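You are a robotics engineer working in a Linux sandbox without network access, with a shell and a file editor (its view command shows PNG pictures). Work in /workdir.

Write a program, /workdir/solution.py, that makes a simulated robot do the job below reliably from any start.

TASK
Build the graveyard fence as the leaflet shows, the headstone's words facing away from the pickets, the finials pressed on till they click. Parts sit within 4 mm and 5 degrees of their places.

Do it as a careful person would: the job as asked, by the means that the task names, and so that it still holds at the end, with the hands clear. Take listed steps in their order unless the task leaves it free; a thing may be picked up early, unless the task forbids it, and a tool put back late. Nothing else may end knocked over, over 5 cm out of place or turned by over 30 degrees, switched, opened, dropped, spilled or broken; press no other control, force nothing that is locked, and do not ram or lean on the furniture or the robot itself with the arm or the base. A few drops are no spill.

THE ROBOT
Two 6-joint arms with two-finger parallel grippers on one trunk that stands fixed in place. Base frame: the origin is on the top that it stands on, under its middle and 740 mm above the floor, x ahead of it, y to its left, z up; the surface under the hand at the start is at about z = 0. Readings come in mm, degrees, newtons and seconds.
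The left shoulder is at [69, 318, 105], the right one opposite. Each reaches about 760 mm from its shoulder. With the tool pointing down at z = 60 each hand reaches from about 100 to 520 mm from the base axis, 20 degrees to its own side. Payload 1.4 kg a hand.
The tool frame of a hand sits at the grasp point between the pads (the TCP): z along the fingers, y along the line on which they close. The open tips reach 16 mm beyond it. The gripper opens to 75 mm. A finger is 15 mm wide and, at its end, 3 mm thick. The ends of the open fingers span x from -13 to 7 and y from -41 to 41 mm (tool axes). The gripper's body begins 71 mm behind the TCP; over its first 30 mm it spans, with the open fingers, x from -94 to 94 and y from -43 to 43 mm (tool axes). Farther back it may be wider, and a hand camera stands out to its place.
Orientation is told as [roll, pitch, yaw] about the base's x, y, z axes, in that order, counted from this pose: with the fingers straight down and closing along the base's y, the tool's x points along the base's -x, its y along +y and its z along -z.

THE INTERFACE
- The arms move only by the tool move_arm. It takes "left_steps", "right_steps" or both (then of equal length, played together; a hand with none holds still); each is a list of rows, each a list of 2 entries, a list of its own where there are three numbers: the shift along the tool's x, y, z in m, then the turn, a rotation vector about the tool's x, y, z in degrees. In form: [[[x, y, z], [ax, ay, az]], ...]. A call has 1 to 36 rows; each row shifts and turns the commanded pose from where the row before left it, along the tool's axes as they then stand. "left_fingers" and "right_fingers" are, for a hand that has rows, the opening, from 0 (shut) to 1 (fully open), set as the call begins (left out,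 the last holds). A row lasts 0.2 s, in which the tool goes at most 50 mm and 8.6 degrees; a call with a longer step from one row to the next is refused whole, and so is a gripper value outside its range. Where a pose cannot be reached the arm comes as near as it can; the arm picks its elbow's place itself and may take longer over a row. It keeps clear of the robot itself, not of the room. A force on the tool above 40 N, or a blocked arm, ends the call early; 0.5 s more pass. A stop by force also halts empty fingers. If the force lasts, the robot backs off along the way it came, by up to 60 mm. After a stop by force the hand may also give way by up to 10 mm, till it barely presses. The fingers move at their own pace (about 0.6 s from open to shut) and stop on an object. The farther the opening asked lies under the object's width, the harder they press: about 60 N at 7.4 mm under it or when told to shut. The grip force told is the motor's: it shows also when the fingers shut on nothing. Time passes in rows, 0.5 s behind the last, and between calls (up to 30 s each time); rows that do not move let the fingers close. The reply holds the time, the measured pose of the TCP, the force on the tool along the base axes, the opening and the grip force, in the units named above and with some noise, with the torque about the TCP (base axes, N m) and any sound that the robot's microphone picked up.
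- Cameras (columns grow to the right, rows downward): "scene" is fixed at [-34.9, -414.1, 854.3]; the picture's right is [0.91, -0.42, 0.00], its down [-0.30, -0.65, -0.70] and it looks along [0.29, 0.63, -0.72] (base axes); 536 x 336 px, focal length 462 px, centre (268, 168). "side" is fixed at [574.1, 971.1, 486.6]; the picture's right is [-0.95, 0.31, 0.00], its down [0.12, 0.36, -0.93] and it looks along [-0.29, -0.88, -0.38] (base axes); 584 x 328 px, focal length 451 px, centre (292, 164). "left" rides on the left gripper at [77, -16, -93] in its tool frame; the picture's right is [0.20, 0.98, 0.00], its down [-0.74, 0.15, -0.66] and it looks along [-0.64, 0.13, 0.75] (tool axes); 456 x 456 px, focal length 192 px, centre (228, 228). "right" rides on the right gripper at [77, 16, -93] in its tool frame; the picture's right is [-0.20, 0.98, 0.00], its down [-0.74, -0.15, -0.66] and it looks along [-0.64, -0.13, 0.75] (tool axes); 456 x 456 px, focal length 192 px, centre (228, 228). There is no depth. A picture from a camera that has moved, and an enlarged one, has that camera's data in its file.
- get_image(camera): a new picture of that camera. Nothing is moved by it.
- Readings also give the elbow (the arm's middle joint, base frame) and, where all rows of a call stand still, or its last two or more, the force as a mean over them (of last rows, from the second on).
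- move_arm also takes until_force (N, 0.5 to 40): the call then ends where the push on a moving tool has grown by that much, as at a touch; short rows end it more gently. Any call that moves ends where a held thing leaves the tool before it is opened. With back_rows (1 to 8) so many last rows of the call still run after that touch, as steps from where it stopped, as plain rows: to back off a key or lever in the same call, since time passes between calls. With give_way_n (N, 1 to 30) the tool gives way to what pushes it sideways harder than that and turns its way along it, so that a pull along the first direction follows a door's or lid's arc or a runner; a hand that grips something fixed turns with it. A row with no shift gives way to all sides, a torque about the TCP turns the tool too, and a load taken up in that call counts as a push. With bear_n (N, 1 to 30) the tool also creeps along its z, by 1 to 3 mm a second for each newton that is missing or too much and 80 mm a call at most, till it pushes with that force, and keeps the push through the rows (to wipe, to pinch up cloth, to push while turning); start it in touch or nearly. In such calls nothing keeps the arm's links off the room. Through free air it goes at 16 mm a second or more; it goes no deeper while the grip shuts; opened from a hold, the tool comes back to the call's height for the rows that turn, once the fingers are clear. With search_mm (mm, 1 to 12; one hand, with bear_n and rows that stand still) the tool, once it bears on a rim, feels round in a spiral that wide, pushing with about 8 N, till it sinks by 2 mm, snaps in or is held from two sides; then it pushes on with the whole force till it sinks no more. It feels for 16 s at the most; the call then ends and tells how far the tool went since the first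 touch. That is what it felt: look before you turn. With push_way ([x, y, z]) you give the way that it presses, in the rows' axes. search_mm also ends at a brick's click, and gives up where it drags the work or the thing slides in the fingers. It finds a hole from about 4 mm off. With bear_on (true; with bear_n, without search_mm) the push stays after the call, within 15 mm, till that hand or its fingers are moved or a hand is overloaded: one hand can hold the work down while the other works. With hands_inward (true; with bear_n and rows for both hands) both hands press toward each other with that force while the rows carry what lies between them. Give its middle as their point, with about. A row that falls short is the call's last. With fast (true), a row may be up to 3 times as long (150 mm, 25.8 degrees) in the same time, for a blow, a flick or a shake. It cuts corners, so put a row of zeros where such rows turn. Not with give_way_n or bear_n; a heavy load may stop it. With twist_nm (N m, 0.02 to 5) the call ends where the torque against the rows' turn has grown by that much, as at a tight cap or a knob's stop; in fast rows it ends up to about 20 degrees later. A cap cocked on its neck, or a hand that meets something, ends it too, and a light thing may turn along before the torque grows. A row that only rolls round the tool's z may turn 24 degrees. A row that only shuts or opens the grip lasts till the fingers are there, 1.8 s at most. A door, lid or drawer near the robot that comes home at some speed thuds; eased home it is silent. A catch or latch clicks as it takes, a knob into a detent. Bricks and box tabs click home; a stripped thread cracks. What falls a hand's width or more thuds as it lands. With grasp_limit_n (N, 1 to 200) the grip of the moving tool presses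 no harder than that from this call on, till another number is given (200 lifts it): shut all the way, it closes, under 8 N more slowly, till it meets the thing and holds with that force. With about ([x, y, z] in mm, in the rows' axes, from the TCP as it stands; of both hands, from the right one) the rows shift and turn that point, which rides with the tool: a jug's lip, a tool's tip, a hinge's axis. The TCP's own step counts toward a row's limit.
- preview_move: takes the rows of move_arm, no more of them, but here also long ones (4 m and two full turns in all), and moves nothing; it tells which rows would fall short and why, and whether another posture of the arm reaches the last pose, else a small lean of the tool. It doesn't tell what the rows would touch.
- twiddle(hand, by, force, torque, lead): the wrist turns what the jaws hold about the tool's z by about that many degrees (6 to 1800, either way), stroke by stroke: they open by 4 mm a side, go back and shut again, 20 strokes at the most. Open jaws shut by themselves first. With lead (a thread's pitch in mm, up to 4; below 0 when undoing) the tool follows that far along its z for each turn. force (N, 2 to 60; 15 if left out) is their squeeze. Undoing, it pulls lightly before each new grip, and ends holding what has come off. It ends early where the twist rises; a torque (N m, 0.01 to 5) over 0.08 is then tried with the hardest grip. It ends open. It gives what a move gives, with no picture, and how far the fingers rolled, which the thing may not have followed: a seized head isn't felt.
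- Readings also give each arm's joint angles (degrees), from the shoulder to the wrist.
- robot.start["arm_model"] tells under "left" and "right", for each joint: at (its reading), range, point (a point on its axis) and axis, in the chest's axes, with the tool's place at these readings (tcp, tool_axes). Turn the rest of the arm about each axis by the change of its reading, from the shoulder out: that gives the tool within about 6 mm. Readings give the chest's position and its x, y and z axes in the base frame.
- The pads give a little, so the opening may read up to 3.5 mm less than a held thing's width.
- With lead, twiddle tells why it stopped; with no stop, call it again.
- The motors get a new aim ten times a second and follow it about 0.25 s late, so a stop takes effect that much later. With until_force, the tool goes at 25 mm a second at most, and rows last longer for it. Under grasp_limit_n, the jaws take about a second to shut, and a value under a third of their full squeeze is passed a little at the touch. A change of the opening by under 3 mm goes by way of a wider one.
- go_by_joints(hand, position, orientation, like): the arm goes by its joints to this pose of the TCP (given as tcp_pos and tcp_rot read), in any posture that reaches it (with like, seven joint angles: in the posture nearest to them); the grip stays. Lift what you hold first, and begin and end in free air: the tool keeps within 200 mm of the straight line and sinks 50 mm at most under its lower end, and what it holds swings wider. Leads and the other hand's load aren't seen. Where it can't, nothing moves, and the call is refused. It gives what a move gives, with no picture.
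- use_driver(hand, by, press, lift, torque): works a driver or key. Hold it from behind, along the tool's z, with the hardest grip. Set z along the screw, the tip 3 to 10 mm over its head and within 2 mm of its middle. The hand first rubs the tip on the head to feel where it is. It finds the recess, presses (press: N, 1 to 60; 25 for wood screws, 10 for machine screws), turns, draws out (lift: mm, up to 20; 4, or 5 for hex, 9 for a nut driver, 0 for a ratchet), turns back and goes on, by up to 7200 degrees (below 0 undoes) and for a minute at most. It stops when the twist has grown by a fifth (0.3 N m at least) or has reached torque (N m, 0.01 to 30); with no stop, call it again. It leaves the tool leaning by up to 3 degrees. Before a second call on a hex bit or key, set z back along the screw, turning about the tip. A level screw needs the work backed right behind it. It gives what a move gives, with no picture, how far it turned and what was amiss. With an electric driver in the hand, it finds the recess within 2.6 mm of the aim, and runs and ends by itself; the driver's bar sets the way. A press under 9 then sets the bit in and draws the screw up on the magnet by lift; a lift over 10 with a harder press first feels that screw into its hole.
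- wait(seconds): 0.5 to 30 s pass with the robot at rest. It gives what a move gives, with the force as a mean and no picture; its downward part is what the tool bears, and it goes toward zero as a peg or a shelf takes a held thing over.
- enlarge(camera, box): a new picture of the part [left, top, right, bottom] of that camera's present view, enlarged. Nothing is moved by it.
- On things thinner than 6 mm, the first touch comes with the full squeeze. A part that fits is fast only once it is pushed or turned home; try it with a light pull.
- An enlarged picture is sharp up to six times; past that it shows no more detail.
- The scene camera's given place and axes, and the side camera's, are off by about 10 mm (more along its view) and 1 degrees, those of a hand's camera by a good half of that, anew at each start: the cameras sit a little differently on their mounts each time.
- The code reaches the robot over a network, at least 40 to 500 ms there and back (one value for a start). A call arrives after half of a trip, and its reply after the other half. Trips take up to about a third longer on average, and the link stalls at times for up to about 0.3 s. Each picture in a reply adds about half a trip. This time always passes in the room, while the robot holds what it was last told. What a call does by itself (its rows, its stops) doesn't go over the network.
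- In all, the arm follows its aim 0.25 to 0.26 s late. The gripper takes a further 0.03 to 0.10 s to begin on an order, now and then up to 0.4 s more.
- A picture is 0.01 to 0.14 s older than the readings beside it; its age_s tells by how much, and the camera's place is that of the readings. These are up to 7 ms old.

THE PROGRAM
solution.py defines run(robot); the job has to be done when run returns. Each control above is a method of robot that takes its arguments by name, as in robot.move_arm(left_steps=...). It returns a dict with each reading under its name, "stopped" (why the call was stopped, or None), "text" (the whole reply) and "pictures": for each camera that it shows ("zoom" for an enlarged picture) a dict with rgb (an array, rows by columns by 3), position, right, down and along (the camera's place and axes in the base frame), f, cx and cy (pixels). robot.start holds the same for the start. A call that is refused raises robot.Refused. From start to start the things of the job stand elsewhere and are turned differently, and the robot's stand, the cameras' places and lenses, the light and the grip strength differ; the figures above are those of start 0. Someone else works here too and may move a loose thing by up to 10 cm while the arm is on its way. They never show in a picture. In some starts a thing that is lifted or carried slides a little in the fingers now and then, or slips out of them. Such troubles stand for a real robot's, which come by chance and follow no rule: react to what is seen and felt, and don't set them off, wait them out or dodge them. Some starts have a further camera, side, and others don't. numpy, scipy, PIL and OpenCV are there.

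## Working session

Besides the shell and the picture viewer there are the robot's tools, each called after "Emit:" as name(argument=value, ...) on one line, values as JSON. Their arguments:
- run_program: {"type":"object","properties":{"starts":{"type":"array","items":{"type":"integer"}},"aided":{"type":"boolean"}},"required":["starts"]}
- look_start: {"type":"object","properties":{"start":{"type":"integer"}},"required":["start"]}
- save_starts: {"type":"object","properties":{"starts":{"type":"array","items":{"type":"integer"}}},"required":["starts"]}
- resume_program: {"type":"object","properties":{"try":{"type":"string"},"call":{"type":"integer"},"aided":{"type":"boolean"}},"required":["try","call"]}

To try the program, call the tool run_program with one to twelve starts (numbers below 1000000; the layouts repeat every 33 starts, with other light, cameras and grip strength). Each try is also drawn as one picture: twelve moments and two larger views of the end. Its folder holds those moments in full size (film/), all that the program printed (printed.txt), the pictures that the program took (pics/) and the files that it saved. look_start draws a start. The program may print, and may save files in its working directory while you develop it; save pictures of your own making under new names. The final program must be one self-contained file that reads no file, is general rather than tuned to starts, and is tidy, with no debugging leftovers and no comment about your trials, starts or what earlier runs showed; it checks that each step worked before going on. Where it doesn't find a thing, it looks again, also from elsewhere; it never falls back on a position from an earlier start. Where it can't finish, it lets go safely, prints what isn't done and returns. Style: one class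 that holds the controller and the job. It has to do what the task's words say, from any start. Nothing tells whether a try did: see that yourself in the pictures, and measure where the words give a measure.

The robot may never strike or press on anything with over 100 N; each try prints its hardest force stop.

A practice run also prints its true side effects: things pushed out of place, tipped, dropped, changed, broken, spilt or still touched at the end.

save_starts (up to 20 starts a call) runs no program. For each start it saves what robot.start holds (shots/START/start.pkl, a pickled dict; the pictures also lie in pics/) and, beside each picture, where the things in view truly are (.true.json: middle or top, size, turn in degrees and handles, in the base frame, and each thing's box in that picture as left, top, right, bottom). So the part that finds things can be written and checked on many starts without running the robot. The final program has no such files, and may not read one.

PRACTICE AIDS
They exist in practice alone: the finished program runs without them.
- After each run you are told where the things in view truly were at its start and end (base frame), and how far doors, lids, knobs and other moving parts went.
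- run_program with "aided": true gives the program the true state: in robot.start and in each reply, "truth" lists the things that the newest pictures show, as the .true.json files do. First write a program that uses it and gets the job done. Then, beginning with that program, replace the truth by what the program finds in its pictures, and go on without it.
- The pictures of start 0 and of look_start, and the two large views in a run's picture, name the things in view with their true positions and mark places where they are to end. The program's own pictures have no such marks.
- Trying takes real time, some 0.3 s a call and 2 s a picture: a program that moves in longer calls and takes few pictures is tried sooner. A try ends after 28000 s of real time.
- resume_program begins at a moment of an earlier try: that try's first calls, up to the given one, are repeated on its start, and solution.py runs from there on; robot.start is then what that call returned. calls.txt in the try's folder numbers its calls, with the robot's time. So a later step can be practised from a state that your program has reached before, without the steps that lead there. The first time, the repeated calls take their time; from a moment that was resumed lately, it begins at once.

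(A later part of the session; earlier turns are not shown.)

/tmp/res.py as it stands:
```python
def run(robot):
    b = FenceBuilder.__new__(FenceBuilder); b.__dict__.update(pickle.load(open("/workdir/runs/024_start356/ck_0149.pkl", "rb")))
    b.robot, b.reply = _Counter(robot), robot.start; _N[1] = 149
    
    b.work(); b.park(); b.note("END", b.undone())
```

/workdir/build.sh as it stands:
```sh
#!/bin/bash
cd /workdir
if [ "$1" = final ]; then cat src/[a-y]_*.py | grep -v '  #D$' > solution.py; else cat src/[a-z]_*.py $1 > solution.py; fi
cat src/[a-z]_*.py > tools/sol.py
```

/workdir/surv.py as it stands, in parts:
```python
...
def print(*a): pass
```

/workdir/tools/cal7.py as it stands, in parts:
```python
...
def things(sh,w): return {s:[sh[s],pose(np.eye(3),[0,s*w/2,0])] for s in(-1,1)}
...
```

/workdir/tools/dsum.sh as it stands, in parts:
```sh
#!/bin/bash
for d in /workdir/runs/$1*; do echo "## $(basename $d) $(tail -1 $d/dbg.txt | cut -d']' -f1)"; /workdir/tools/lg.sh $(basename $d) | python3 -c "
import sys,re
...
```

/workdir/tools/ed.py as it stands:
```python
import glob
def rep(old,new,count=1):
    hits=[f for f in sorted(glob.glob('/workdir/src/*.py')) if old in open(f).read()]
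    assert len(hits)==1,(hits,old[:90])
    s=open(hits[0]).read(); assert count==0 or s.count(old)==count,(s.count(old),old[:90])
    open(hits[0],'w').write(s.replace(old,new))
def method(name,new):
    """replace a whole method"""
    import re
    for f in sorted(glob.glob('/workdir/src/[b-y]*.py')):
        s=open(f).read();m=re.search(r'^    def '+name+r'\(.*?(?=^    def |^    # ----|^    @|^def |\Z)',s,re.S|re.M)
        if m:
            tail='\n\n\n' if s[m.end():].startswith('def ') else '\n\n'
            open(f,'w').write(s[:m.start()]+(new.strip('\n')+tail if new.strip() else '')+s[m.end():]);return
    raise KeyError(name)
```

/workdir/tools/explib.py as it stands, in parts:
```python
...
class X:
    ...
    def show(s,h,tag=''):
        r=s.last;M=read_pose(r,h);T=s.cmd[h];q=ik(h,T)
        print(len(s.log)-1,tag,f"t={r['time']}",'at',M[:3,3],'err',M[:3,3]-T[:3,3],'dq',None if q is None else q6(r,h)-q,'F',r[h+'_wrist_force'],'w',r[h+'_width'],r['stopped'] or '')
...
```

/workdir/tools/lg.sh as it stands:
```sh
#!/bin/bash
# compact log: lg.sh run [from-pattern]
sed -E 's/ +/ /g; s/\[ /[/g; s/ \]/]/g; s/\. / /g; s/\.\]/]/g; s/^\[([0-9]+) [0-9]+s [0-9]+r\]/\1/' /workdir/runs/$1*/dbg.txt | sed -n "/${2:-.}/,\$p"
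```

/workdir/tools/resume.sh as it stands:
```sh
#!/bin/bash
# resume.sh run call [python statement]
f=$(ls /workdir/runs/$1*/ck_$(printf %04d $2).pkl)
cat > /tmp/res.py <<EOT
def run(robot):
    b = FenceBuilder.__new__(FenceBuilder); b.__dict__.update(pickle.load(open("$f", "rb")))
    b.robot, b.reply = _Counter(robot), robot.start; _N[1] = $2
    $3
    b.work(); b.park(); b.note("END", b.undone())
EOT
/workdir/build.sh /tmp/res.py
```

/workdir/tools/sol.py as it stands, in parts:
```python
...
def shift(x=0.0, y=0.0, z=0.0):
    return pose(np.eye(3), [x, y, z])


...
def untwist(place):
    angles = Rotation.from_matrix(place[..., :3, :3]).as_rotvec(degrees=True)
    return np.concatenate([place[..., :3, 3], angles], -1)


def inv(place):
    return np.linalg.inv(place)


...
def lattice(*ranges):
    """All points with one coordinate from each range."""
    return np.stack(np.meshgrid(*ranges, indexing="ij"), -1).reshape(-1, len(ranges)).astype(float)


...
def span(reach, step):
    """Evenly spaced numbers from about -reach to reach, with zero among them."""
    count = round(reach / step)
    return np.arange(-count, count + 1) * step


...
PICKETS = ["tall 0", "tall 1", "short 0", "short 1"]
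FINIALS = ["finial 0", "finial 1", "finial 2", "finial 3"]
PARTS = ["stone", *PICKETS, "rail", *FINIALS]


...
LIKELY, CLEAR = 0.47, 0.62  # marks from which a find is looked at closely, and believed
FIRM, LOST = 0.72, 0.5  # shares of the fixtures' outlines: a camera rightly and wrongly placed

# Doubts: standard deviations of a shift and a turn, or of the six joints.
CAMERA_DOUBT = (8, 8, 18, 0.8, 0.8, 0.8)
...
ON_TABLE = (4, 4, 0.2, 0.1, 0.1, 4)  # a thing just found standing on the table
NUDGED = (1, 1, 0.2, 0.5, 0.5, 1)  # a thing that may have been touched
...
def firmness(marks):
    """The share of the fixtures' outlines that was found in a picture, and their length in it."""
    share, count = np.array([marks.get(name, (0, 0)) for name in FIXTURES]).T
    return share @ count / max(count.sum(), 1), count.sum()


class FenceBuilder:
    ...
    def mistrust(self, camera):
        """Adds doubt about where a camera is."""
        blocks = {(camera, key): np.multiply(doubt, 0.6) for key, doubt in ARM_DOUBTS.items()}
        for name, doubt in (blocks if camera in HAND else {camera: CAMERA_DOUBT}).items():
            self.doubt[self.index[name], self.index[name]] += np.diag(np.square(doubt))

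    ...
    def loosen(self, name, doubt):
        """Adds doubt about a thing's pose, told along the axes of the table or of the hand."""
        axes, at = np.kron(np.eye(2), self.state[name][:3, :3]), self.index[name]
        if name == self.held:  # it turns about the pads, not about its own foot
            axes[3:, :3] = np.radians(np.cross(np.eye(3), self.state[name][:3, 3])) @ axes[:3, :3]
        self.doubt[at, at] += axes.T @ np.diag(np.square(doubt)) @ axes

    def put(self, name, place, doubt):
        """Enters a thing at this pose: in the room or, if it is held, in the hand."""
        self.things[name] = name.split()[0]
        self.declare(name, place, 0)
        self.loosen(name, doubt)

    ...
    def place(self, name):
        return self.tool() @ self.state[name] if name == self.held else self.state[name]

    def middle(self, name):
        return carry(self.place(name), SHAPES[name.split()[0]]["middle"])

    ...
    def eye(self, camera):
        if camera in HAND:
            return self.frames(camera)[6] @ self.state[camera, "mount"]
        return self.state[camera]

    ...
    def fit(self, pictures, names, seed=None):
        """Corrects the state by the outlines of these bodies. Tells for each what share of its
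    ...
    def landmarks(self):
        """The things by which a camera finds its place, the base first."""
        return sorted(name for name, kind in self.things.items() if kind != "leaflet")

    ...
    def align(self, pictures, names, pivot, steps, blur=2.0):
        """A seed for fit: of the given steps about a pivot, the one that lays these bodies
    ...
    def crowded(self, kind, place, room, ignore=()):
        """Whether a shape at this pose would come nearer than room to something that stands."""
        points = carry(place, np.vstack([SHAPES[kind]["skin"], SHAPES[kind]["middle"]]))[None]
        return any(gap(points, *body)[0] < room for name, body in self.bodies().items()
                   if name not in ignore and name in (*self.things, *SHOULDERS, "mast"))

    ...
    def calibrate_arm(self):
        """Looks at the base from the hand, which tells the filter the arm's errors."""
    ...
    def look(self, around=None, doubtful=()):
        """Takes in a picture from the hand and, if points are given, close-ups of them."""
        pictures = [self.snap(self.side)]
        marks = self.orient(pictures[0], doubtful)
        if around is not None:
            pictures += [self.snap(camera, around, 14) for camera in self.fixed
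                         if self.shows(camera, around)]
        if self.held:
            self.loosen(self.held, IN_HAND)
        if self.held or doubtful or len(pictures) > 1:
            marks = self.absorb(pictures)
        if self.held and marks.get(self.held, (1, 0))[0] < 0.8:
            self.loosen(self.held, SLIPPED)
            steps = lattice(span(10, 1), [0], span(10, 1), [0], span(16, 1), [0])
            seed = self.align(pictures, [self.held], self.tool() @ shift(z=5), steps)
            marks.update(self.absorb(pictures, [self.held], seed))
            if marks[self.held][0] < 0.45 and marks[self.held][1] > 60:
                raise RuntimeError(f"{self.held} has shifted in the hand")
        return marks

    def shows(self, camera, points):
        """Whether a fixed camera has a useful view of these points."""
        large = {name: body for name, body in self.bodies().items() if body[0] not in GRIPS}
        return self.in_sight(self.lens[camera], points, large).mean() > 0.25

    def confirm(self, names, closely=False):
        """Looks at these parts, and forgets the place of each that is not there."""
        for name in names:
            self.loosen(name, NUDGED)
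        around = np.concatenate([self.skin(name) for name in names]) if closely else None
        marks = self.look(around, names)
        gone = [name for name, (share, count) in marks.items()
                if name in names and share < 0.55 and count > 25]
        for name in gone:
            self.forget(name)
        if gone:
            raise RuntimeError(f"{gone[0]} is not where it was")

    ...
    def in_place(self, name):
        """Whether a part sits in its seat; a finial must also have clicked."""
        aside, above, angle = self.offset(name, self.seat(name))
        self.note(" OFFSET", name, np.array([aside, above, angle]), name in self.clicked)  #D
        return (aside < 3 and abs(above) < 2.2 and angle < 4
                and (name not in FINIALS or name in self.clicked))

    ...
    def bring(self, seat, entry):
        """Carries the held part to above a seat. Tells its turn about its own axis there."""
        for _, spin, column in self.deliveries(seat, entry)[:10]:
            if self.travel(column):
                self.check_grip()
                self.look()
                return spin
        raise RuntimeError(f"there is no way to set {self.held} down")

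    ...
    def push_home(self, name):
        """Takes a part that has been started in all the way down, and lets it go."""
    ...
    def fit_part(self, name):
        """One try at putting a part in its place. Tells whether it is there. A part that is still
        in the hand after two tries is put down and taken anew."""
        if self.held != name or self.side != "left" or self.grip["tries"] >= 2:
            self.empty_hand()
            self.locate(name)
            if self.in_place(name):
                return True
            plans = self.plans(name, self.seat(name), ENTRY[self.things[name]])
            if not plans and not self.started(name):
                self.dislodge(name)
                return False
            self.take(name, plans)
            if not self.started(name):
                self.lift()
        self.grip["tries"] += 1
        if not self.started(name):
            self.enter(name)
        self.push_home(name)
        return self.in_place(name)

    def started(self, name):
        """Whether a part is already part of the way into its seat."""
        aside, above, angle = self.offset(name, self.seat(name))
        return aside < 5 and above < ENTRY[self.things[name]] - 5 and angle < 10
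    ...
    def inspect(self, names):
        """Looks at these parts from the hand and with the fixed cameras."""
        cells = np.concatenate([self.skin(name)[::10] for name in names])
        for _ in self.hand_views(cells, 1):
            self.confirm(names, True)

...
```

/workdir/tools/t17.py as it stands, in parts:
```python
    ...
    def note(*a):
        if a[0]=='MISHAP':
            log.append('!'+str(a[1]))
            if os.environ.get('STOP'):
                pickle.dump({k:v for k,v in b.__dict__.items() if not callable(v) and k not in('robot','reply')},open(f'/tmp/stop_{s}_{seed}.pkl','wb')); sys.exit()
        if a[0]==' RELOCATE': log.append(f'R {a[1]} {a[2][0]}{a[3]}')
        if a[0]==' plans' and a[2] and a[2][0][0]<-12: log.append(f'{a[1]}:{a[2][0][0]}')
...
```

```bash
cd /workdir && cat runs/025_start356/printed.txt | head; tools/lg.sh 025_start356 | grep -E "lower|MISHAP|OFFSET short 1|press|grasp" | cut -c1-120 | head -24; tools/lg.sh 025_start356 | grep -B3 "OFFSET short 1" | grep look | sed -n '1,4p' | cut -c1-200;  tools/lg.sh 025_start356 | grep "OFFSET" | head -4
```

```text
149 OFFSET short 1 [269.6 -6 0.1] False
158 grasp short 1 [276.9 271.8 5.8 -0 0.2 -2.7] err [-0.9 0.5 -1.7 -0.1 -0.4 -0.2] [2.6 -39.4 130.2 64.1 96.4 16.8]
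176 lower 21 [2.8 0.3 21.5 0 -0.3 0] [1.1, -0.1, 0.6] 14.4
178 lower -4 [3.1 0.2 -0.7 0.2 -0.5 -0.1] [0.2, -1.1, 2.4] 14.4
182 OFFSET short 1 [3.2 -2.8 0.2] False
182 OFFSET short 1 [3.2 -2.8 0.2] False
193 grasp short 1 [316.4 1.8 9.8 0.1 0.7 -74.6] err [-1.3 -0.3 1.1 0.1 -0.3 0] [53 -0.1 103.6 50.9 86.3 -2.6]
196 lower -4 [4 1.2 -1.7 0 -0.7 0.3] [0.5, -0.7, 0.8] 14.4
200 OFFSET short 1 [3.7 -3.1 0.2] False
200 OFFSET short 1 [3.7 -3.1 0.2] False
209 grasp short 1 [316.4 1.6 9.8 0.1 0.6 -75] err [0.7 -0.2 0.5 -0.1 0.1 -0] [53.2 -0.4 103.9 51.1 86.5 -2.9]
212 lower -4 [3.5 0.6 -2.4 0 -0.4 0.1] [-0.2, -1.8, 0.1] 14.8
216 OFFSET short 1 [3.2 -3.3 0.4] False
216 OFFSET short 1 [3.2 -3.3 0.4] False
225 grasp short 1 [316.1 1.8 9.6 0.2 0.7 -75.8] err [0.2 -0.1 -0.2 0 0 -0.2] [52.9 -0.3 103.5 51.4 86 -3.6]
228 lower -4 [3.4 0.7 -2.1 0 -0.4 -0.3] [0.6, -0.2, 0.6] 14.8
232 OFFSET short 1 [3.6 -3.2 0.2] False
232 OFFSET short 1 [3.6 -3.2 0.2] False
241 grasp short 1 [316.6 1.5 10 0.1 0.3 -76.2] err [-0.5 0.3 0.7 -0.1 0 -0.1] [53 -0.4 103.8 50.9 85.9 -4.1]
244 lower -4 [3.5 1.6 -2.1 0.2 -0.5 -0.1] [-0.4, -0.1, 0.8] 14.8
248 OFFSET short 1 [3.6 -2.7 0.1] False
248 OFFSET short 1 [3.6 -2.7 0.1] False
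255 grasp short 1 [316.1 1.8 9.9 0.2 0.4 -76.5] err [0.8 -0.2 -1.2 -0.1 -0.1 -0.1] [52.9 -0.9 104.1 51.2 85.8 -4.4]
258 lower -4 [4.3 1.2 -1.3 0.2 -0.4 -0.1] [1.2, -1.9, 0.7] 14.8
182 look [18] ['left'] base:0.98/125 finial0:0.96/54 finial1:0.94/31 finial2:1.00/30 holder:0.97/63 rail:0.69/171 tall0:0.88/24 tall1:0.89/112
182 look [19] ['left'] base:0.98/125 finial0:0.96/54 finial1:0.94/31 finial2:1.00/30 holder:0.96/70 rail:0.69/171 short1:0.91/81 tall0:0.88/24 tall1:0.90/111
200 look [24] ['left'] base:0.96/123 finial0:0.96/52 finial1:0.97/31 finial2:0.90/31 holder:0.91/66 rail:0.71/161 tall0:0.90/20 tall1:0.91/110
200 look [25] ['left'] base:0.96/123 finial0:0.96/51 finial1:0.97/31 finial2:0.94/31 holder:0.88/69 rail:0.70/161 short1:0.94/82 tall0:0.90/20 tall1:0.90/113
149 OFFSET stone [0.5 0 0.7] False
149 OFFSET tall 1 [2.7 -0.2 0.8] False
149 OFFSET tall 0 [1.2 0.1 0.3] False
149 OFFSET short 1 [269.6 -6 0.1] False
```

```bash
cd /workdir && cat > /tmp/e3.py <<'EOF'
import sys; sys.path.insert(0,'/workdir/tools')
from ed import *
rep('''FIRM, LOST = 0.72, 0.5  # shares of the fixtures' outlines: a camera rightly and wrongly placed
''','''FIRM, LOST = 0.72, 0.5  # shares of the fixtures' outlines: a camera rightly and wrongly placed
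PRESENT, EXACT = 0.55, 0.78  # shares of a thing's outline: it is there, and fit to steer by
''')
method('absorb','''
    def absorb(self, pictures, names=None, seed=None, least=LOST, doubtful=()):
        """Fits these things (or all), leaving out those that are not where they were thought.
        With less than the least share of the fixtures' outlines found, nothing is taken in."""
        names = self.landmarks() if names is None else names
        state, doubt = dict(self.state), self.doubt.copy()
        marks = self.fit(pictures, names, seed)
        share, count = firmness(marks)
        guides = set(self.things) - {"base", self.held, *doubtful}
        good = [name for name in marks if (share > least or count < 100)
                and marks[name][0] > (EXACT if name in guides else PRESENT)]
        if len(good) < len(marks):
            self.state, self.doubt = state, doubt
            if good:
                marks.update(self.fit(pictures, good, seed))
        for picture in pictures:
            picture["eye"] = self.eye(picture["camera"])
        self.show(pictures, marks)  #D
        return marks
''')
rep('''            marks = self.absorb(pictures)
''','''            marks = self.absorb(pictures, doubtful=doubtful)
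        for name, (share, count) in marks.items():
            if share < EXACT and count > 60 and name != "base" and self.place(name)[2, 3] < 2:
                marks[name] = self.mend(pictures, name, share), count
''')
rep('''    def shows(self, camera, points):''','''    def mend(self, pictures, name, share):
        """Looks whether a thing on the table that fits poorly fits well a little way off. Tells
        the share of its outline that is found in the end."""
        state, doubt = dict(self.state), self.doubt.copy()
        self.put(name, state[name], np.multiply(ON_TABLE, (4, 4, 1, 1, 1, 1)))
        steps = lattice(span(30, 2), span(30, 2), [0], [0], [0], span(8, 2))
        seed = self.align(pictures, [name], shift(*self.middle(name)), steps)
        better = self.fit(pictures, [name], seed).get(name, [0])[0]
        self.note("MEND", name, round(share, 2), round(better, 2), untwist(inv(state[name]) @ self.state[name]))  #D
        if (better > max(share + 0.12, 0.85)
                and not self.crowded(self.things[name], self.state[name], -3, (name, *HOUSED))):
            return better
        self.state, self.doubt = state, doubt
        return share

    def reconsider(self):
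        """After a miss, trusts less in what the earlier pictures have told."""
        for name in self.landmarks()[1:]:
            self.loosen(name, np.multiply(NUDGED, 2))
        for camera in (self.side, *self.fixed):
            self.mistrust(camera)
        self.calibrated.discard(self.side)

    def shows(self, camera, points):''')
rep('''name != "base" and self.place(name)[2, 3] < 2:''','''name not in ("base", self.held) and self.state[name][2, 3] < 2:''')
rep('''            if share < EXACT and count > 60 and name not in ("base", self.held) and self.state[name][2, 3] < 2:
''','''            standing = name not in ("base", self.held) and self.state[name][2, 3] < 2
            if standing and share < EXACT and count > 60:
''')
rep('''PARTS = ["stone", *PICKETS, "rail", *FINIALS]
''','''HOUSED = ["stone", *PICKETS]
PARTS = [*HOUSED, "rail", *FINIALS]
''')
rep('''share < 0.55 and count > 25]''','''share < PRESENT and count > 25]''')
rep('''            self.look()
        raise RuntimeError(f"{name} does not go in")''','''            self.look()
        self.reconsider()
        raise RuntimeError(f"{name} does not go in")''')
rep('''        self.push_home(name)
        return self.in_place(name)''','''        self.push_home(name)
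        if not self.in_place(name):
            self.reconsider()
            self.calibrate_arm()
            self.inspect([name])
        return self.in_place(name)''')
EOF
python3 /tmp/e3.py; cat /tmp/t17_8.txt /tmp/t17_9.txt | grep -c ' ok '; grep -hE 'FAIL|!' /tmp/t17_[89].txt | cut -c1-260;  tools/resume.sh 024_start356 149
```

```text
66
```

Emit:
resume_program(try="024_start356", call=149, aided=true)

```text
start 356: the program ran to its end; ended at 998 s after 405 calls; force stops 0; side effects: none; picture: runs/026_start356/film.png
truly, at the start (base frame, mm): short picket middle [222.0, 353.0, 74.0], turned -90.0 degrees; tall picket middle [278.0, 353.0, 89.0], turned -90.0 degrees; tall picket middle [278.0, 297.0, 89.0], turned -81.0 degrees; short picket middle [222.0, 297.0, 74.0], turned -90.0 degrees; fence cross rail middle [377.0, 102.0, 6.0], turned -47.0 degrees; small headstone middle [330.0, -85.0, 44.0], turned -90.0 degrees; finial middle [482.0, -96.0, 24.0], turned -170.0 degrees; finial middle [370.0, -157.0, 24.0], turned 168.0 degrees; finial middle [62.0, -96.0, 24.0], turned 0.0 degrees; finial middle [165.0, 98.0, 24.0], turned -16.0 degrees; bat head middle [312.0, -223.0, 25.0], turned -150.0 degrees; right bat wing middle [234.0, -277.0, 8.0], turned 180.0 degrees; fence leaflet middle [592.0, 206.0, 133.0], turned -91.0 degrees; bat body middle [257.0, -435.0, 42.0], turned 180.0 degrees; bat leaflet middle [614.0, -435.0, 133.0], turned -90.0 degrees
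truly, at the end (base frame, mm): short picket middle [256.0, 210.0, 80.0], turned -165.0 degrees; tall picket middle [256.0, 150.0, 95.0], turned -153.0 degrees; tall picket middle [256.0, 90.0, 95.0], turned -135.0 degrees; short picket middle [256.0, 30.0, 80.0], turned -161.0 degrees; fence cross rail middle [256.0, 119.0, 116.0], turned -90.0 degrees; small headstone middle [216.0, 120.0, 50.0], turned -90.0 degrees; finial middle [256.0, 210.0, 157.0], turned -151.0 degrees; finial middle [256.0, 90.0, 187.0], turned 173.0 degrees; finial middle [256.0, 30.0, 157.0], turned 48.0 degrees; finial middle [256.0, 150.0, 187.0], turned -52.0 degrees; bat body middle [257.0, -435.0, 42.0], turned 180.0 degrees
Setback: short 1 does not go in
```

```bash
cd /workdir && tools/lg.sh 026_start356 | grep -E "lower 21|MISHAP|OFFSET short 1|MEND|WIDE|END" | cut -c1-120 | head -40; tools/lg.sh 026_start356 | tail -12 | cut -c1-80;  tools/lg.sh 026_start356 | grep -B2 "lower 21" | sed -n '9,11p' | cut -c1-200
```

```text
149 OFFSET short 1 [269.6 -6 0.1] False
152 WIDE left [0.71, 0.71] 346.0
154 MEND block 0.45 0.99 [8.1 0.3 0 -0 -0.2 0.1]
154 MEND rail 0.77 0.96 [-0.2 -16.6 -0 -0 -0 -0.2]
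178 lower 21 [1.2 -0.2 31.5 0.3 -1 -0.3] [0.5, 1.1, 4.2] 14.8
187 lower 21 [-1.9 -0.2 31 0.4 -0.6 0.2] [-0.3, 0.7, 3.9] 14.8
194 lower 21 [-2.3 -1.7 30.6 0.2 -0.4 -0.2] [-0.4, 0.5, 3.4] 14.8
209 lower 21 [-2.3 -0.8 30.7 0.2 -0.4 0.1] [0.5, -0.9, 4.6] 14.8
226 lower 21 [-1.1 0.1 30.5 0.3 -0.6 0.3] [-0.5, 0.9, 4.2] 14.8
244 lower 21 [-1.6 -0.6 30.7 0.2 -0.5 0.1] [-0.1, 1.0, 4.9] 14.8
246 MISHAP short 1 does not go in 14.8 [313.1 7.9 175.9]
259 lower 21 [-0.2 -0.3 31.1 0.1 -0.7 -0.4] [-0.3, -0.1, 3.7] 14.8
273 lower 21 [-1.1 -1.3 31.2 0.1 -0.6 0.1] [-0.4, 0.2, 4.9] 14.8
286 lower 21 [-1.5 -1.1 31.2 0.3 -0.6 -0.1] [-0.5, 0.4, 4.6] 14.8
293 lower 21 [-1.6 -0.8 31.1 0.3 -0.5 0] [0.3, -0.3, 5.3] 14.8
300 lower 21 [-1.1 -0.2 22 -0 0.2 0.1] [0.6, -1.8, 1.5] 14.8
306 OFFSET short 1 [3.4 -2.1 0.6] False
315 OFFSET short 1 [0.7 -1.2 0.6] False
343 MEND finial 3 0.77 0.78 [-0 0.1 -0.1 0 -0 -0.3]
345 lower 21 [0 0.3 23.8 0.2 -0 -0.3] [1.0, -0.7, 0.1] 14.4
374 WIDE left [0.72, 0.71] 169.0
528 MEND holder 0.77 0.92 [0 -0.1 -0.2 0 -0 1.1]
551 OFFSET short 1 [1 -0.5 0.1] False
551 OFFSET short 1 [1 -0.5 0.1] False
554 OFFSET short 1 [1 -0.5 0.1] False
554 END []
551 travel [-135 36.5 32.1 61.6 90 -0] 6
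554 OFFSET stone [0.6 -0.1 0.6] False
554 OFFSET tall 0 [0.5 -0.1 0.2] False
554 OFFSET tall 1 [0.1 -0.2 0.5] False
554 OFFSET short 0 [0.4 -0.2 0.2] False
554 OFFSET short 1 [1 -0.5 0.1] False
554 OFFSET rail [0.1 0.2 0.1] False
554 OFFSET finial 0 [0.1 0.6 0.2] True
554 OFFSET finial 1 [0.2 0.2 0.4] True
554 OFFSET finial 2 [0.3 0.2 0.3] True
554 OFFSET finial 3 [0.1 0.1 0.5] True
554 END []
192 look [25] ['left'] base:0.98/133 finial0:0.94/54 finial1:1.00/30 finial2:0.83/18 holder:0.87/77 rail:1.00/152 short1:0.98/81 stone:0.97/33 tall0:0.80/35 tall1:0.92/114
192 line 0.3 [-0.1 -0.2 36.7 0.2 -0.2 -0.4] inhand [0.4 0.5 2.1 -0.2 -0.6 0.1]
194 lower 21 [-2.3 -1.7 30.6 0.2 -0.4 -0.2] [-0.4, 0.5, 3.4] 14.8
```

```bash
cd /workdir && cat > tools/t33.py <<'EOF'
import glob,re,sys
import numpy as np
np.set_printoptions(precision=1,suppress=True)
R={}
for r in sys.argv[1:]:
  for f in sorted(glob.glob(f'../runs/{r}_*/dbg.txt')):
    part=None;cams=1;ih0=ih=None
    for l in open(f):
        vec=lambda k:np.array(re.findall(r'\[([-0-9. ]+)\]',l)[k].split(),float)
        if '=====' in l: part=l.split('=====')[1].split()[0]; done=False
        elif ' look ' in l: cams=l.count("'")//2
        elif ' line ' in l: ih=vec(1); lc=cams; lo=vec(0)
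        elif ' inhand ' in l: ih0=vec(0)
        elif part and 'lower -4' in l and not done:
            done=True; R.setdefault((part.replace('tall','pick').replace('short','pick'),lc>1),[]).append((vec(0)[:3],(ih-ih0)[:3],f.split('start')[1][:-8]))
for k,v in sorted(R.items()):
    a=np.array([x[0] for x in v]); d=np.array([x[1] for x in v]); n=np.hypot(*a[:,:2].T)
    print(k,len(v),'mean',a.mean(0),'sd',a.std(0),'inhand drift',d.mean(0),d.std(0),'worst',[(v[i][2],a[i].tolist()) for i in np.argsort(-n)[:3]])
EOF
tools/py t33.py 021 022 024; tools/lg.sh 024_start356 | grep -B2 "lower" | head -14 | cut -c1-170
```

```text
('finial', False) 54 mean [-0.4  0.2 -0.1] sd [0.9 1.2 0.5] inhand drift [-0.   0.   0.1] [0.4 0.1 0.4] worst [('346', [-3.0, -1.5, -0.2]), ('159', [-2.1, -2.1, 0.1]), ('346', [-1.7, 2.1, -0.3])]
('finial', True) 34 mean [-0.1 -0.   0.2] sd [1.3 1.  0.5] inhand drift [ 0.1 -0.  -0. ] [0.4 0.2 0.6] worst [('156', [2.8, 0.7, 1.0]), ('212', [-2.8, -0.1, -0.4]), ('212', [-2.6, 0.6, -0.5])]
('pick', False) 2 mean [1.6 0.  0.3] sd [0.6 0.2 0.5] inhand drift [-0.6  0.   0.1] [0.3 0.  0.2] worst [('356', [2.1, -0.2, 0.8]), ('164', [1.0, 0.3, -0.2])]
('pick', True) 92 mean [ 0.2  0.2 -0.1] sd [1.  0.6 0.8] inhand drift [-0.  -0.  -0.3] [0.5 0.1 0.4] worst [('162', [7.8, 2.9, 6.6]), ('351', [1.3, 1.5, 0.0]), ('160', [1.1, 1.1, -0.4])]
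('rail', True) 22 mean [-0.3  0.5  0.3] sd [0.6 0.7 0.3] inhand drift [-0.1 -0.  -0. ] [0.1 0.1 0.2] worst [('202', [-1.2, 1.1, 0.4]), ('206', [-1.1, 1.1, 0.4]), ('161', [-1.0, 1.1, 0.3])]
('stone', False) 1 mean [-0.6 -2.3 -0.2] sd [0. 0. 0.] inhand drift [0.1 0.  0.3] [0. 0. 0.] worst [('356', [-0.6, -2.3, -0.2])]
('stone', True) 23 mean [-0.   0.   0.6] sd [0.8 0.6 0.3] inhand drift [0.1 0.  0.8] [0.3 0.1 4.5] worst [('206', [-2.0, -0.4, 0.8]), ('351', [0.8, -1.4, 1.1]), ('202', [-1.5, 0.3, 0.8])]
70 look [29] ['left'] base:0.83/334 finial0:0.89/44 finial1:0.93/40 finial3:0.87/68 holder:0.92/24 rail:0.66/192 stone:0.91/99
70 line 1.3 [0.4 1.1 19.2 -0.3 0 0.1] inhand [-3.1 0.3 -2.4 0.2 -1.1 0.9]
72 lower 2.5 [-0.8 -2.4 5.6 -0.7 0.3 -0] [0.2, 0.5, -0.5] 12.9
74 lower -4 [-0.6 -2.3 -0.2 -0.5 0.2 -0.3] [0.4, 0.3, 1.5] 12.9
--
107 look [46] ['left'] base:0.98/146 finial1:1.00/13 finial2:1.00/34 holder:0.98/124 rail:0.75/188 stone:0.94/78 tall1:0.97/76
107 line 1.7 [-0.3 -1.4 35.7 -0.1 -0.2 -0] inhand [1.7 0.4 0.1 -0 0.1 0.4]
109 lower 21 [1.1 -0 23.1 0.1 -0.3 0.1] [-0.2, -0.4, -0.3] 14.4
111 lower -4 [2.1 -0.2 0.8 -0 -0.6 -0] [-0.4, -0.1, 0.9] 14.4
--
140 look [62, 63] ['left', 'side'] base:0.94/285 finial1:0.93/29 finial2:0.97/29 holder:0.96/93 rail:0.73/250 stone:0.97/153 tall0:0.98/116 tall1:0.99/111 block:0.48/102 
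140 line 1.1 [-0.4 -1 36.9 0.1 -0.5 -0.2] inhand [1.1 0.2 0.1 0.4 0.2 0.3]
142 lower 21 [0.2 -0.8 22.7 -0.1 -0.1 0] [-0.3, 0.0, 0.1] 14.4
144 lower -4 [0.8 -0.2 0.7 0.1 -0.6 0] [-1.9, 1.2, 2.8] 14.4
```

```bash
cd /workdir && ls && cat build.sh && ./build.sh && wc -l solution.py && head -c 600 solution.py && cat tools/sum.sh
```

```text
build.sh
drop.py
exp.py
final_v1.py
pics
runs
shots
solution.py
src
src_bak1
src_bak2
src_bak3
src_v1
start0
surv.py
tools
v
#!/bin/bash
cd /workdir
if [ "$1" = final ]; then cat src/[a-y]_*.py | grep -v '  #D$' > solution.py; else cat src/[a-z]_*.py $1 > solution.py; fi
cat src/[a-z]_*.py > tools/sol.py
2056 solution.py
"""Builds the graveyard fence: headstone, tall pickets, short pickets, rail, finials.

The outlines of the kit's parts are fitted to the edges in the pictures. One Kalman filter holds
the places of the parts together with the errors of the cameras and the arms, so each look also
calibrates the robot. The arms are steered by their joints: a small fading shake frees them of
their friction, and a push is asked for through their stiffness. Units: mm, degrees, newtons.
"""
from collections import Counter
from contextlib import suppress
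from itertools import islice, product

import cv2
import numpy #!/bin/bash
for d in /workdir/runs/$1*; do n=$(basename $d); echo "## $n $(tail -1 $d/dbg.txt | cut -d']' -f1) ok: $(grep -c OFFSET $d/dbg.txt)"; sed -E 's/ +/ /g; s/\[ /[/g; s/ \]/]/g; s/\. / /g; s/\.\]/]/g; s/^\[([0-9]+) [0-9]+s [0-9]+r\]/\1/' $d/dbg.txt | grep -E "MISHAP|WIDE|RELOCATE|!!|END|SLID|DROP|PLAN|TRUTH scene" | grep -v "{'heard': 'snap'}" | cut -c1-${2:-170} | head -${3:-14}; done
```

Emit:
run_program(starts=[355,356,164,401,410,413])

```text
start 355: the program ran to its end; ended at 702 s after 487 calls; force stops 0; side effects: none; picture: runs/027_start355/film.png
truly, at the start (base frame, mm): short picket middle [222.0, 353.0, 74.0], turned -90.0 degrees; tall picket middle [278.0, 353.0, 89.0], turned -90.0 degrees; tall picket middle [278.0, 297.0, 89.0], turned -81.0 degrees; short picket middle [222.0, 297.0, 74.0], turned -90.0 degrees; fence cross rail middle [326.0, 124.0, 6.0], turned -90.0 degrees; small headstone middle [330.0, -85.0, 44.0], turned -90.0 degrees; finial middle [385.0, 255.0, 24.0], turned 9.0 degrees; finial middle [180.0, -67.0, 24.0], turned -120.0 degrees; finial middle [57.0, 75.0, 24.0], turned 102.0 degrees; finial middle [157.0, 63.0, 24.0], turned -51.0 degrees; bat head middle [312.0, -223.0, 25.0], turned -150.0 degrees; right bat wing middle [234.0, -277.0, 8.0], turned 180.0 degrees; fence leaflet middle [579.0, 180.0, 133.0], turned -85.0 degrees; bat body middle [257.0, -435.0, 42.0], turned 180.0 degrees; bat leaflet middle [614.0, -435.0, 133.0], turned -90.0 degrees
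truly, at the end (base frame, mm): short picket middle [256.0, 210.0, 80.0], turned -171.0 degrees; tall picket middle [256.0, 150.0, 95.0], turned -139.0 degrees; tall picket middle [256.0, 90.0, 95.0], turned -138.0 degrees; short picket middle [256.0, 30.0, 80.0], turned -165.0 degrees; fence cross rail middle [256.0, 119.0, 116.0], turned -90.0 degrees; small headstone middle [216.0, 120.0, 50.0], turned -90.0 degrees; finial middle [256.0, 150.0, 187.0], turned -7.0 degrees; finial middle [256.0, 30.0, 157.0], turned -88.0 degrees; finial middle [256.0, 210.0, 157.0], turned -135.0 degrees; finial middle [256.0, 90.0, 187.0], turned -70.0 degrees; bat body middle [257.0, -435.0, 42.0], turned 180.0 degrees; bat leaflet middle [614.0, -435.0, 133.0], turned -90.0 degrees
Setback: stopped in row 6 (left hand): the held thing left the tool; the commanded pose is now the measured one
The fence is built.

start 356: the program ran to its end; ended at 1062 s after 579 calls; force stops 0; side effects: none; picture: runs/027_start356/film.png
truly, at the start (base frame, mm): short picket middle [222.0, 353.0, 74.0], turned -90.0 degrees; tall picket middle [278.0, 353.0, 89.0], turned -90.0 degrees; tall picket middle [278.0, 297.0, 89.0], turned -81.0 degrees; short picket middle [222.0, 297.0, 74.0], turned -90.0 degrees; fence cross rail middle [377.0, 102.0, 6.0], turned -47.0 degrees; small headstone middle [330.0, -85.0, 44.0], turned -90.0 degrees; finial middle [482.0, -96.0, 24.0], turned -170.0 degrees; finial middle [370.0, -157.0, 24.0], turned 168.0 degrees; finial middle [62.0, -96.0, 24.0], turned 0.0 degrees; finial middle [165.0, 98.0, 24.0], turned -16.0 degrees; bat head middle [312.0, -223.0, 25.0], turned -150.0 degrees; right bat wing middle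 [234.0, -277.0, 8.0], turned 180.0 degrees; fence leaflet middle [592.0, 206.0, 133.0], turned -91.0 degrees; bat body middle [257.0, -435.0, 42.0], turned 180.0 degrees; bat leaflet middle [614.0, -435.0, 133.0], turned -90.0 degrees
truly, at the end (base frame, mm): short picket middle [256.0, 210.0, 80.0], turned -170.0 degrees; tall picket middle [256.0, 150.0, 95.0], turned -149.0 degrees; tall picket middle [256.0, 90.0, 95.0], turned -141.0 degrees; short picket middle [256.0, 30.0, 80.0], turned 174.0 degrees; fence cross rail middle [256.0, 119.0, 116.0], turned -90.0 degrees; small headstone middle [216.0, 120.0, 50.0], turned -90.0 degrees; finial middle [256.0, 210.0, 157.0], turned -154.0 degrees; finial middle [256.0, 90.0, 187.0], turned 167.0 degrees; finial middle [256.0, 30.0, 157.0], turned 72.0 degrees; finial middle [256.0, 150.0, 187.0], turned -46.0 degrees; bat body middle [257.0, -435.0, 42.0], turned 180.0 degrees
Setback: short 1 does not go in
The fence is built.

start 164: the program ran to its end; ended at 819 s after 462 calls; force stops 0; side effects: none; picture: runs/027_start164/film.png
truly, at the start (base frame, mm): short picket middle [222.0, 353.0, 74.0], turned -90.0 degrees; tall picket middle [278.0, 353.0, 89.0], turned -90.0 degrees; tall picket middle [278.0, 297.0, 89.0], turned -82.0 degrees; short picket middle [222.0, 297.0, 74.0], turned -90.0 degrees; fence cross rail middle [382.0, 270.0, 6.0], turned 113.0 degrees; small headstone middle [330.0, -85.0, 44.0], turned -90.0 degrees; finial middle [78.0, 145.0, 24.0], turned 48.0 degrees; finial middle [139.0, 69.0, 24.0], turned 64.0 degrees; finial middle [174.0, -118.0, 24.0], turned 147.0 degrees; finial middle [413.0, -53.0, 24.0], turned -28.0 degrees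; bat head middle [312.0, -223.0, 25.0], turned -150.0 degrees; right bat wing middle [234.0, -277.0, 8.0], turned 180.0 degrees; fence leaflet middle [608.0, 216.0, 133.0], turned -83.0 degrees; bat body middle [257.0, -435.0, 42.0], turned 180.0 degrees; bat leaflet middle [614.0, -435.0, 133.0], turned -90.0 degrees
truly, at the end (base frame, mm): short picket middle [256.0, 210.0, 80.0], turned -170.0 degrees; tall picket middle [256.0, 150.0, 95.0], turned -151.0 degrees; tall picket middle [256.0, 90.0, 95.0], turned -138.0 degrees; short picket middle [256.0, 30.0, 80.0], turned -167.0 degrees; fence cross rail middle [256.0, 119.0, 116.0], turned 89.0 degrees; small headstone middle [216.0, 120.0, 50.0], turned -91.0 degrees; finial middle [256.0, 90.0, 187.0], turned 43.0 degrees; finial middle [256.0, 150.0, 187.0], turned 79.0 degrees; finial middle [256.0, 30.0, 157.0], turned 160.0 degrees; finial middle [256.0, 210.0, 157.0], turned 2.0 degrees; bat body middle [257.0, -435.0, 42.0], turned 180.0 degrees
Setback: rail is not held well
The fence is built.

start 401: the program ran to its end; ended at 696 s after 426 calls; force stops 0; side effects: none; picture: runs/027_start401/film.png
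truly, at the start (base frame, mm): short picket middle [222.0, 453.0, 74.0], turned -90.0 degrees; tall picket middle [278.0, 453.0, 89.0], turned -90.0 degrees; tall picket middle [278.0, 397.0, 89.0], turned -90.0 degrees; short picket middle [222.0, 397.0, 74.0], turned -90.0 degrees; fence cross rail middle [398.0, 358.0, 6.0], turned 96.0 degrees; small headstone middle [330.0, 15.0, 44.0], turned -90.0 degrees; finial middle [541.0, 64.0, 24.0], turned 0.0 degrees; finial middle [132.0, 43.0, 24.0], turned 30.0 degrees; finial middle [321.0, 260.0, 24.0], turned 99.0 degrees; finial middle [130.0, 187.0, 24.0], turned -141.0 degrees; bat body middle [257.0, -335.0, 42.0], turned -180.0 degrees; bat leaflet middle [614.0, -335.0, 133.0], turned -90.0 degrees; bat head middle [312.0, -123.0, 25.0], turned -150.0 degrees; right bat wing middle [234.0, -176.0, 8.0], turned 180.0 degrees
truly, at the end (base frame, mm): short picket middle [256.0, 310.0, 80.0], turned 178.0 degrees; tall picket middle [256.0, 250.0, 95.0], turned -117.0 degrees; tall picket middle [256.0, 190.0, 95.0], turned -156.0 degrees; short picket middle [256.0, 130.0, 80.0], turned 178.0 degrees; fence cross rail middle [257.0, 220.0, 116.0], turned -90.0 degrees; small headstone middle [216.0, 220.0, 50.0], turned -90.0 degrees; finial middle [256.0, 250.0, 187.0], turned -44.0 degrees; finial middle [256.0, 130.0, 157.0], turned 56.0 degrees; finial middle [256.0, 190.0, 187.0], turned 164.0 degrees; finial middle [256.0, 310.0, 157.0], turned -114.0 degrees; bat body middle [257.0, -335.0, 42.0], turned -180.0 degrees
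The fence is built.

start 410: the program ran to its end; ended at 718 s after 445 calls; force stops 0; side effects: none; picture: runs/027_start410/film.png
truly, at the start (base frame, mm): short picket middle [222.0, 553.0, 74.0], turned -90.0 degrees; tall picket middle [278.0, 553.0, 89.0], turned -90.0 degrees; tall picket middle [278.0, 497.0, 89.0], turned -90.0 degrees; short picket middle [222.0, 497.0, 74.0], turned -90.0 degrees; fence cross rail middle [343.0, 345.0, 6.0], turned 79.0 degrees; small headstone middle [330.0, 115.0, 44.0], turned -90.0 degrees; finial middle [71.0, 101.0, 24.0], turned 39.0 degrees; finial middle [177.0, 450.0, 24.0], turned 91.0 degrees; finial middle [185.0, 145.0, 24.0], turned 178.0 degrees; finial middle [179.0, 45.0, 24.0], turned 124.0 degrees; bat body middle [257.0, -235.0, 42.0], turned -180.0 degrees; fence leaflet middle [540.0, 415.0, 133.0], turned -96.0 degrees; bat leaflet middle [614.0, -235.0, 133.0], turned -90.0 degrees; right bat wing middle [234.0, -76.0, 8.0], turned 180.0 degrees; bat head middle [312.0, -23.0, 25.0], turned -150.0 degrees
truly, at the end (base frame, mm): short picket middle [256.0, 230.0, 80.0], turned -158.0 degrees; tall picket middle [256.0, 290.0, 95.0], turned -148.0 degrees; tall picket middle [256.0, 350.0, 95.0], turned -133.0 degrees; short picket middle [256.0, 410.0, 80.0], turned -140.0 degrees; fence cross rail middle [255.0, 320.0, 116.0], turned 90.0 degrees; small headstone middle [216.0, 320.0, 50.0], turned -90.0 degrees; finial middle [256.0, 290.0, 187.0], turned 78.0 degrees; finial middle [256.0, 350.0, 187.0], turned 116.0 degrees; finial middle [256.0, 410.0, 157.0], turned -139.0 degrees; finial middle [256.0, 230.0, 157.0], turned 170.0 degrees
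The fence is built.

start 413: the program ran to its end; ended at 840 s after 523 calls; force stops 0; side effects: none; picture: runs/027_start413/film.png
truly, at the start (base frame, mm): short picket middle [222.0, 353.0, 74.0], turned -90.0 degrees; tall picket middle [278.0, 353.0, 89.0], turned -90.0 degrees; tall picket middle [278.0, 297.0, 89.0], turned -81.0 degrees; short picket middle [222.0, 297.0, 74.0], turned -90.0 degrees; fence cross rail middle [140.0, 234.0, 6.0], turned 90.0 degrees; small headstone middle [330.0, -85.0, 44.0], turned -90.0 degrees; finial middle [75.0, -158.0, 24.0], turned -39.0 degrees; finial middle [333.0, -6.0, 24.0], turned -134.0 degrees; finial middle [162.0, -32.0, 24.0], turned 108.0 degrees; finial middle [398.0, 66.0, 24.0], turned -5.0 degrees; bat head middle [312.0, -223.0, 25.0], turned -150.0 degrees; fence leaflet middle [561.0, 182.0, 133.0], turned -96.0 degrees; right bat wing middle [234.0, -277.0, 8.0], turned 180.0 degrees; bat body middle [257.0, -435.0, 42.0], turned 180.0 degrees; bat leaflet middle [614.0, -435.0, 133.0], turned -90.0 degrees
truly, at the end (base frame, mm): short picket middle [256.0, 210.0, 80.0], turned -104.0 degrees; tall picket middle [256.0, 150.0, 95.0], turned -135.0 degrees; tall picket middle [256.0, 90.0, 95.0], turned -141.0 degrees; short picket middle [256.0, 30.0, 80.0], turned -142.0 degrees; fence cross rail middle [256.0, 179.0, 116.0], turned 90.0 degrees; small headstone middle [216.0, 120.0, 50.0], turned -90.0 degrees; finial middle [256.0, 90.0, 187.0], turned 2.0 degrees; finial middle [256.0, 209.0, 157.0], turned -57.0 degrees; finial middle [256.0, 30.0, 157.0], turned 114.0 degrees; finial middle [256.0, 150.0, 187.0], turned -98.0 degrees
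Setback: rail has shifted in the hand
Setback: stopped in row 10 (left hand): the held thing left the tool; the commanded pose is now the measured one
The fence is built.
```

```bash
cd /workdir && tools/sum.sh 027 200 20; cat tools/lg.sh
```

```text
## 027_start164 [462 819s 987r ok: 61
247 MEND holder 0.76 0.78 [0.7 -1.3 -0 0 -0 0.5]
255 MISHAP rail is not held well 0.0 [330 294.8 60.6]
256 !! {'stopped': 'stopped (left hand): the held thing left the tool; the commanded pose is now the measured one', 'stopped (left hand)': 'the held thing left the tool; the commanded pose is now the 
462 END []
## 027_start355 [487 702s 859r ok: 61
7 WIDE scene [0.68, 0.92] 532.0
299 !! {'stopped': 'stopped in row 6 (left hand): the held thing left the tool; the commanded pose is now the measured one', 'stopped in row 6 (left hand)': 'the held thing left the tool; the commande
299 MISHAP stopped in row 6 (left hand): the held thing left the tool; the commanded pose is now the measured one 0.0 [307.5 132.5 64]
487 END []
## 027_start356 [579 1062s 1357r ok: 60
15 WIDE left [0.19, 0.25, 0.35] 437.0
18 WIDE left [0.2, 0.28, 0.35] 938.0
21 WIDE left [0.27, 0.31, 0.77] 566.0
35 WIDE scene [0.66, 0.99] 327.0
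45 MEND finial 1 0.6 0.91 [1.4 -0.9 -0.1 -0 -0 1.5]
45 MEND finial 2 0.71 0.88 [0.2 -0.5 0 -0 -0 -2.3]
45 MEND rail 0.76 0.99 [0.2 -0.8 -0.1 0.1 -0 0.1]
264 MISHAP short 1 does not go in 14.4 [312.3 9.9 175.2]
400 WIDE left [0.66, 0.66] 172.0
465 MEND holder 0.71 0.83 [-0.2 -2.1 0 0 0 -0.6]
550 MEND finial 3 0.71 0.7 [-0.3 -0 0.1 0 0 -0.2]
579 END []
## 027_start401 [426 695s 851r ok: 60
265 MEND holder 0.77 0.85 [-0.6 -0.1 -0 -0 0 -0.5]
345 WIDE left [0.68, 0.68] 208.0
354 WIDE left [0.71, 0.71] 264.0
389 MEND finial 3 0.76 0.76 [0.8 0.6 -0 -0 0 -0.8]
426 END []
## 027_start410 [445 718s 880r ok: 60
445 END []
## 027_start413 [523 840s 1040r ok: 72
16 WIDE left [0.44, 0.95] 494.0
40 WIDE left [0.7, 0.5, 0.5] 197.0
60 MEND rail 0.47 0.47 [0.1 0.2 -0.1 -0 -0 -0.2]
66 MEND rail 0.72 0.72 [0.2 -0.1 0.1 -0 0 -0.1]
76 MEND rail 0.62 0.62 [0.1 -0 0.1 0 -0 -0.2]
81 MEND rail 0.72 0.72 [0.1 -0.2 0 0 -0 -0.2]
96 MEND rail 0.71 0.72 [0 -0 0 0 -0 -0.2]
106 MEND rail 0.58 0.58 [0.1 -0.3 -0 -0 0 -0.1]
116 MEND rail 0.57 0.58 [0.1 -0.1 -0 0 -0 -0.1]
121 MEND rail 0.73 0.73 [0.1 -0 0 0 -0 -0.2]
134 MEND rail 0.77 0.77 [0.1 -0.1 0 0 -0 -0.2]
144 MEND rail 0.51 0.51 [0.1 -0.1 0.1 -0 -0 -0.1]
154 MEND rail 0.67 0.67 [0.1 -0.1 0.1 0 -0 -0.1]
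159 MEND rail 0.73 0.73 [0.1 -0 0 0 -0 -0.2]
172 MEND rail 0.72 0.72 [-0 0.3 0 0 -0 -0.1]
182 MEND finial 2 0.64 0.64 [-0.1 -0 -0 0 0 -0.4]
197 MEND rail 0.73 0.72 [-0 0.2 0 0 -0 -0.1]
210 MEND rail 0.71 0.71 [-0 0.2 0 0 -0 -0.1]
220 MEND rail 0.64 0.65 [-0 0.3 0.1 -0 -0 -0.1]
230 MEND rail 0.69 0.69 [-0 0 0.2 0 -0 -0.1]
#!/bin/bash
# compact log: lg.sh run [from-pattern]
sed -E 's/ +/ /g; s/\[ /[/g; s/ \]/]/g; s/\. / /g; s/\.\]/]/g; s/^\[([0-9]+) [0-9]+s [0-9]+r\]/\1/' /workdir/runs/$1*/dbg.txt | sed -n "/${2:-.}/,\$p"
```

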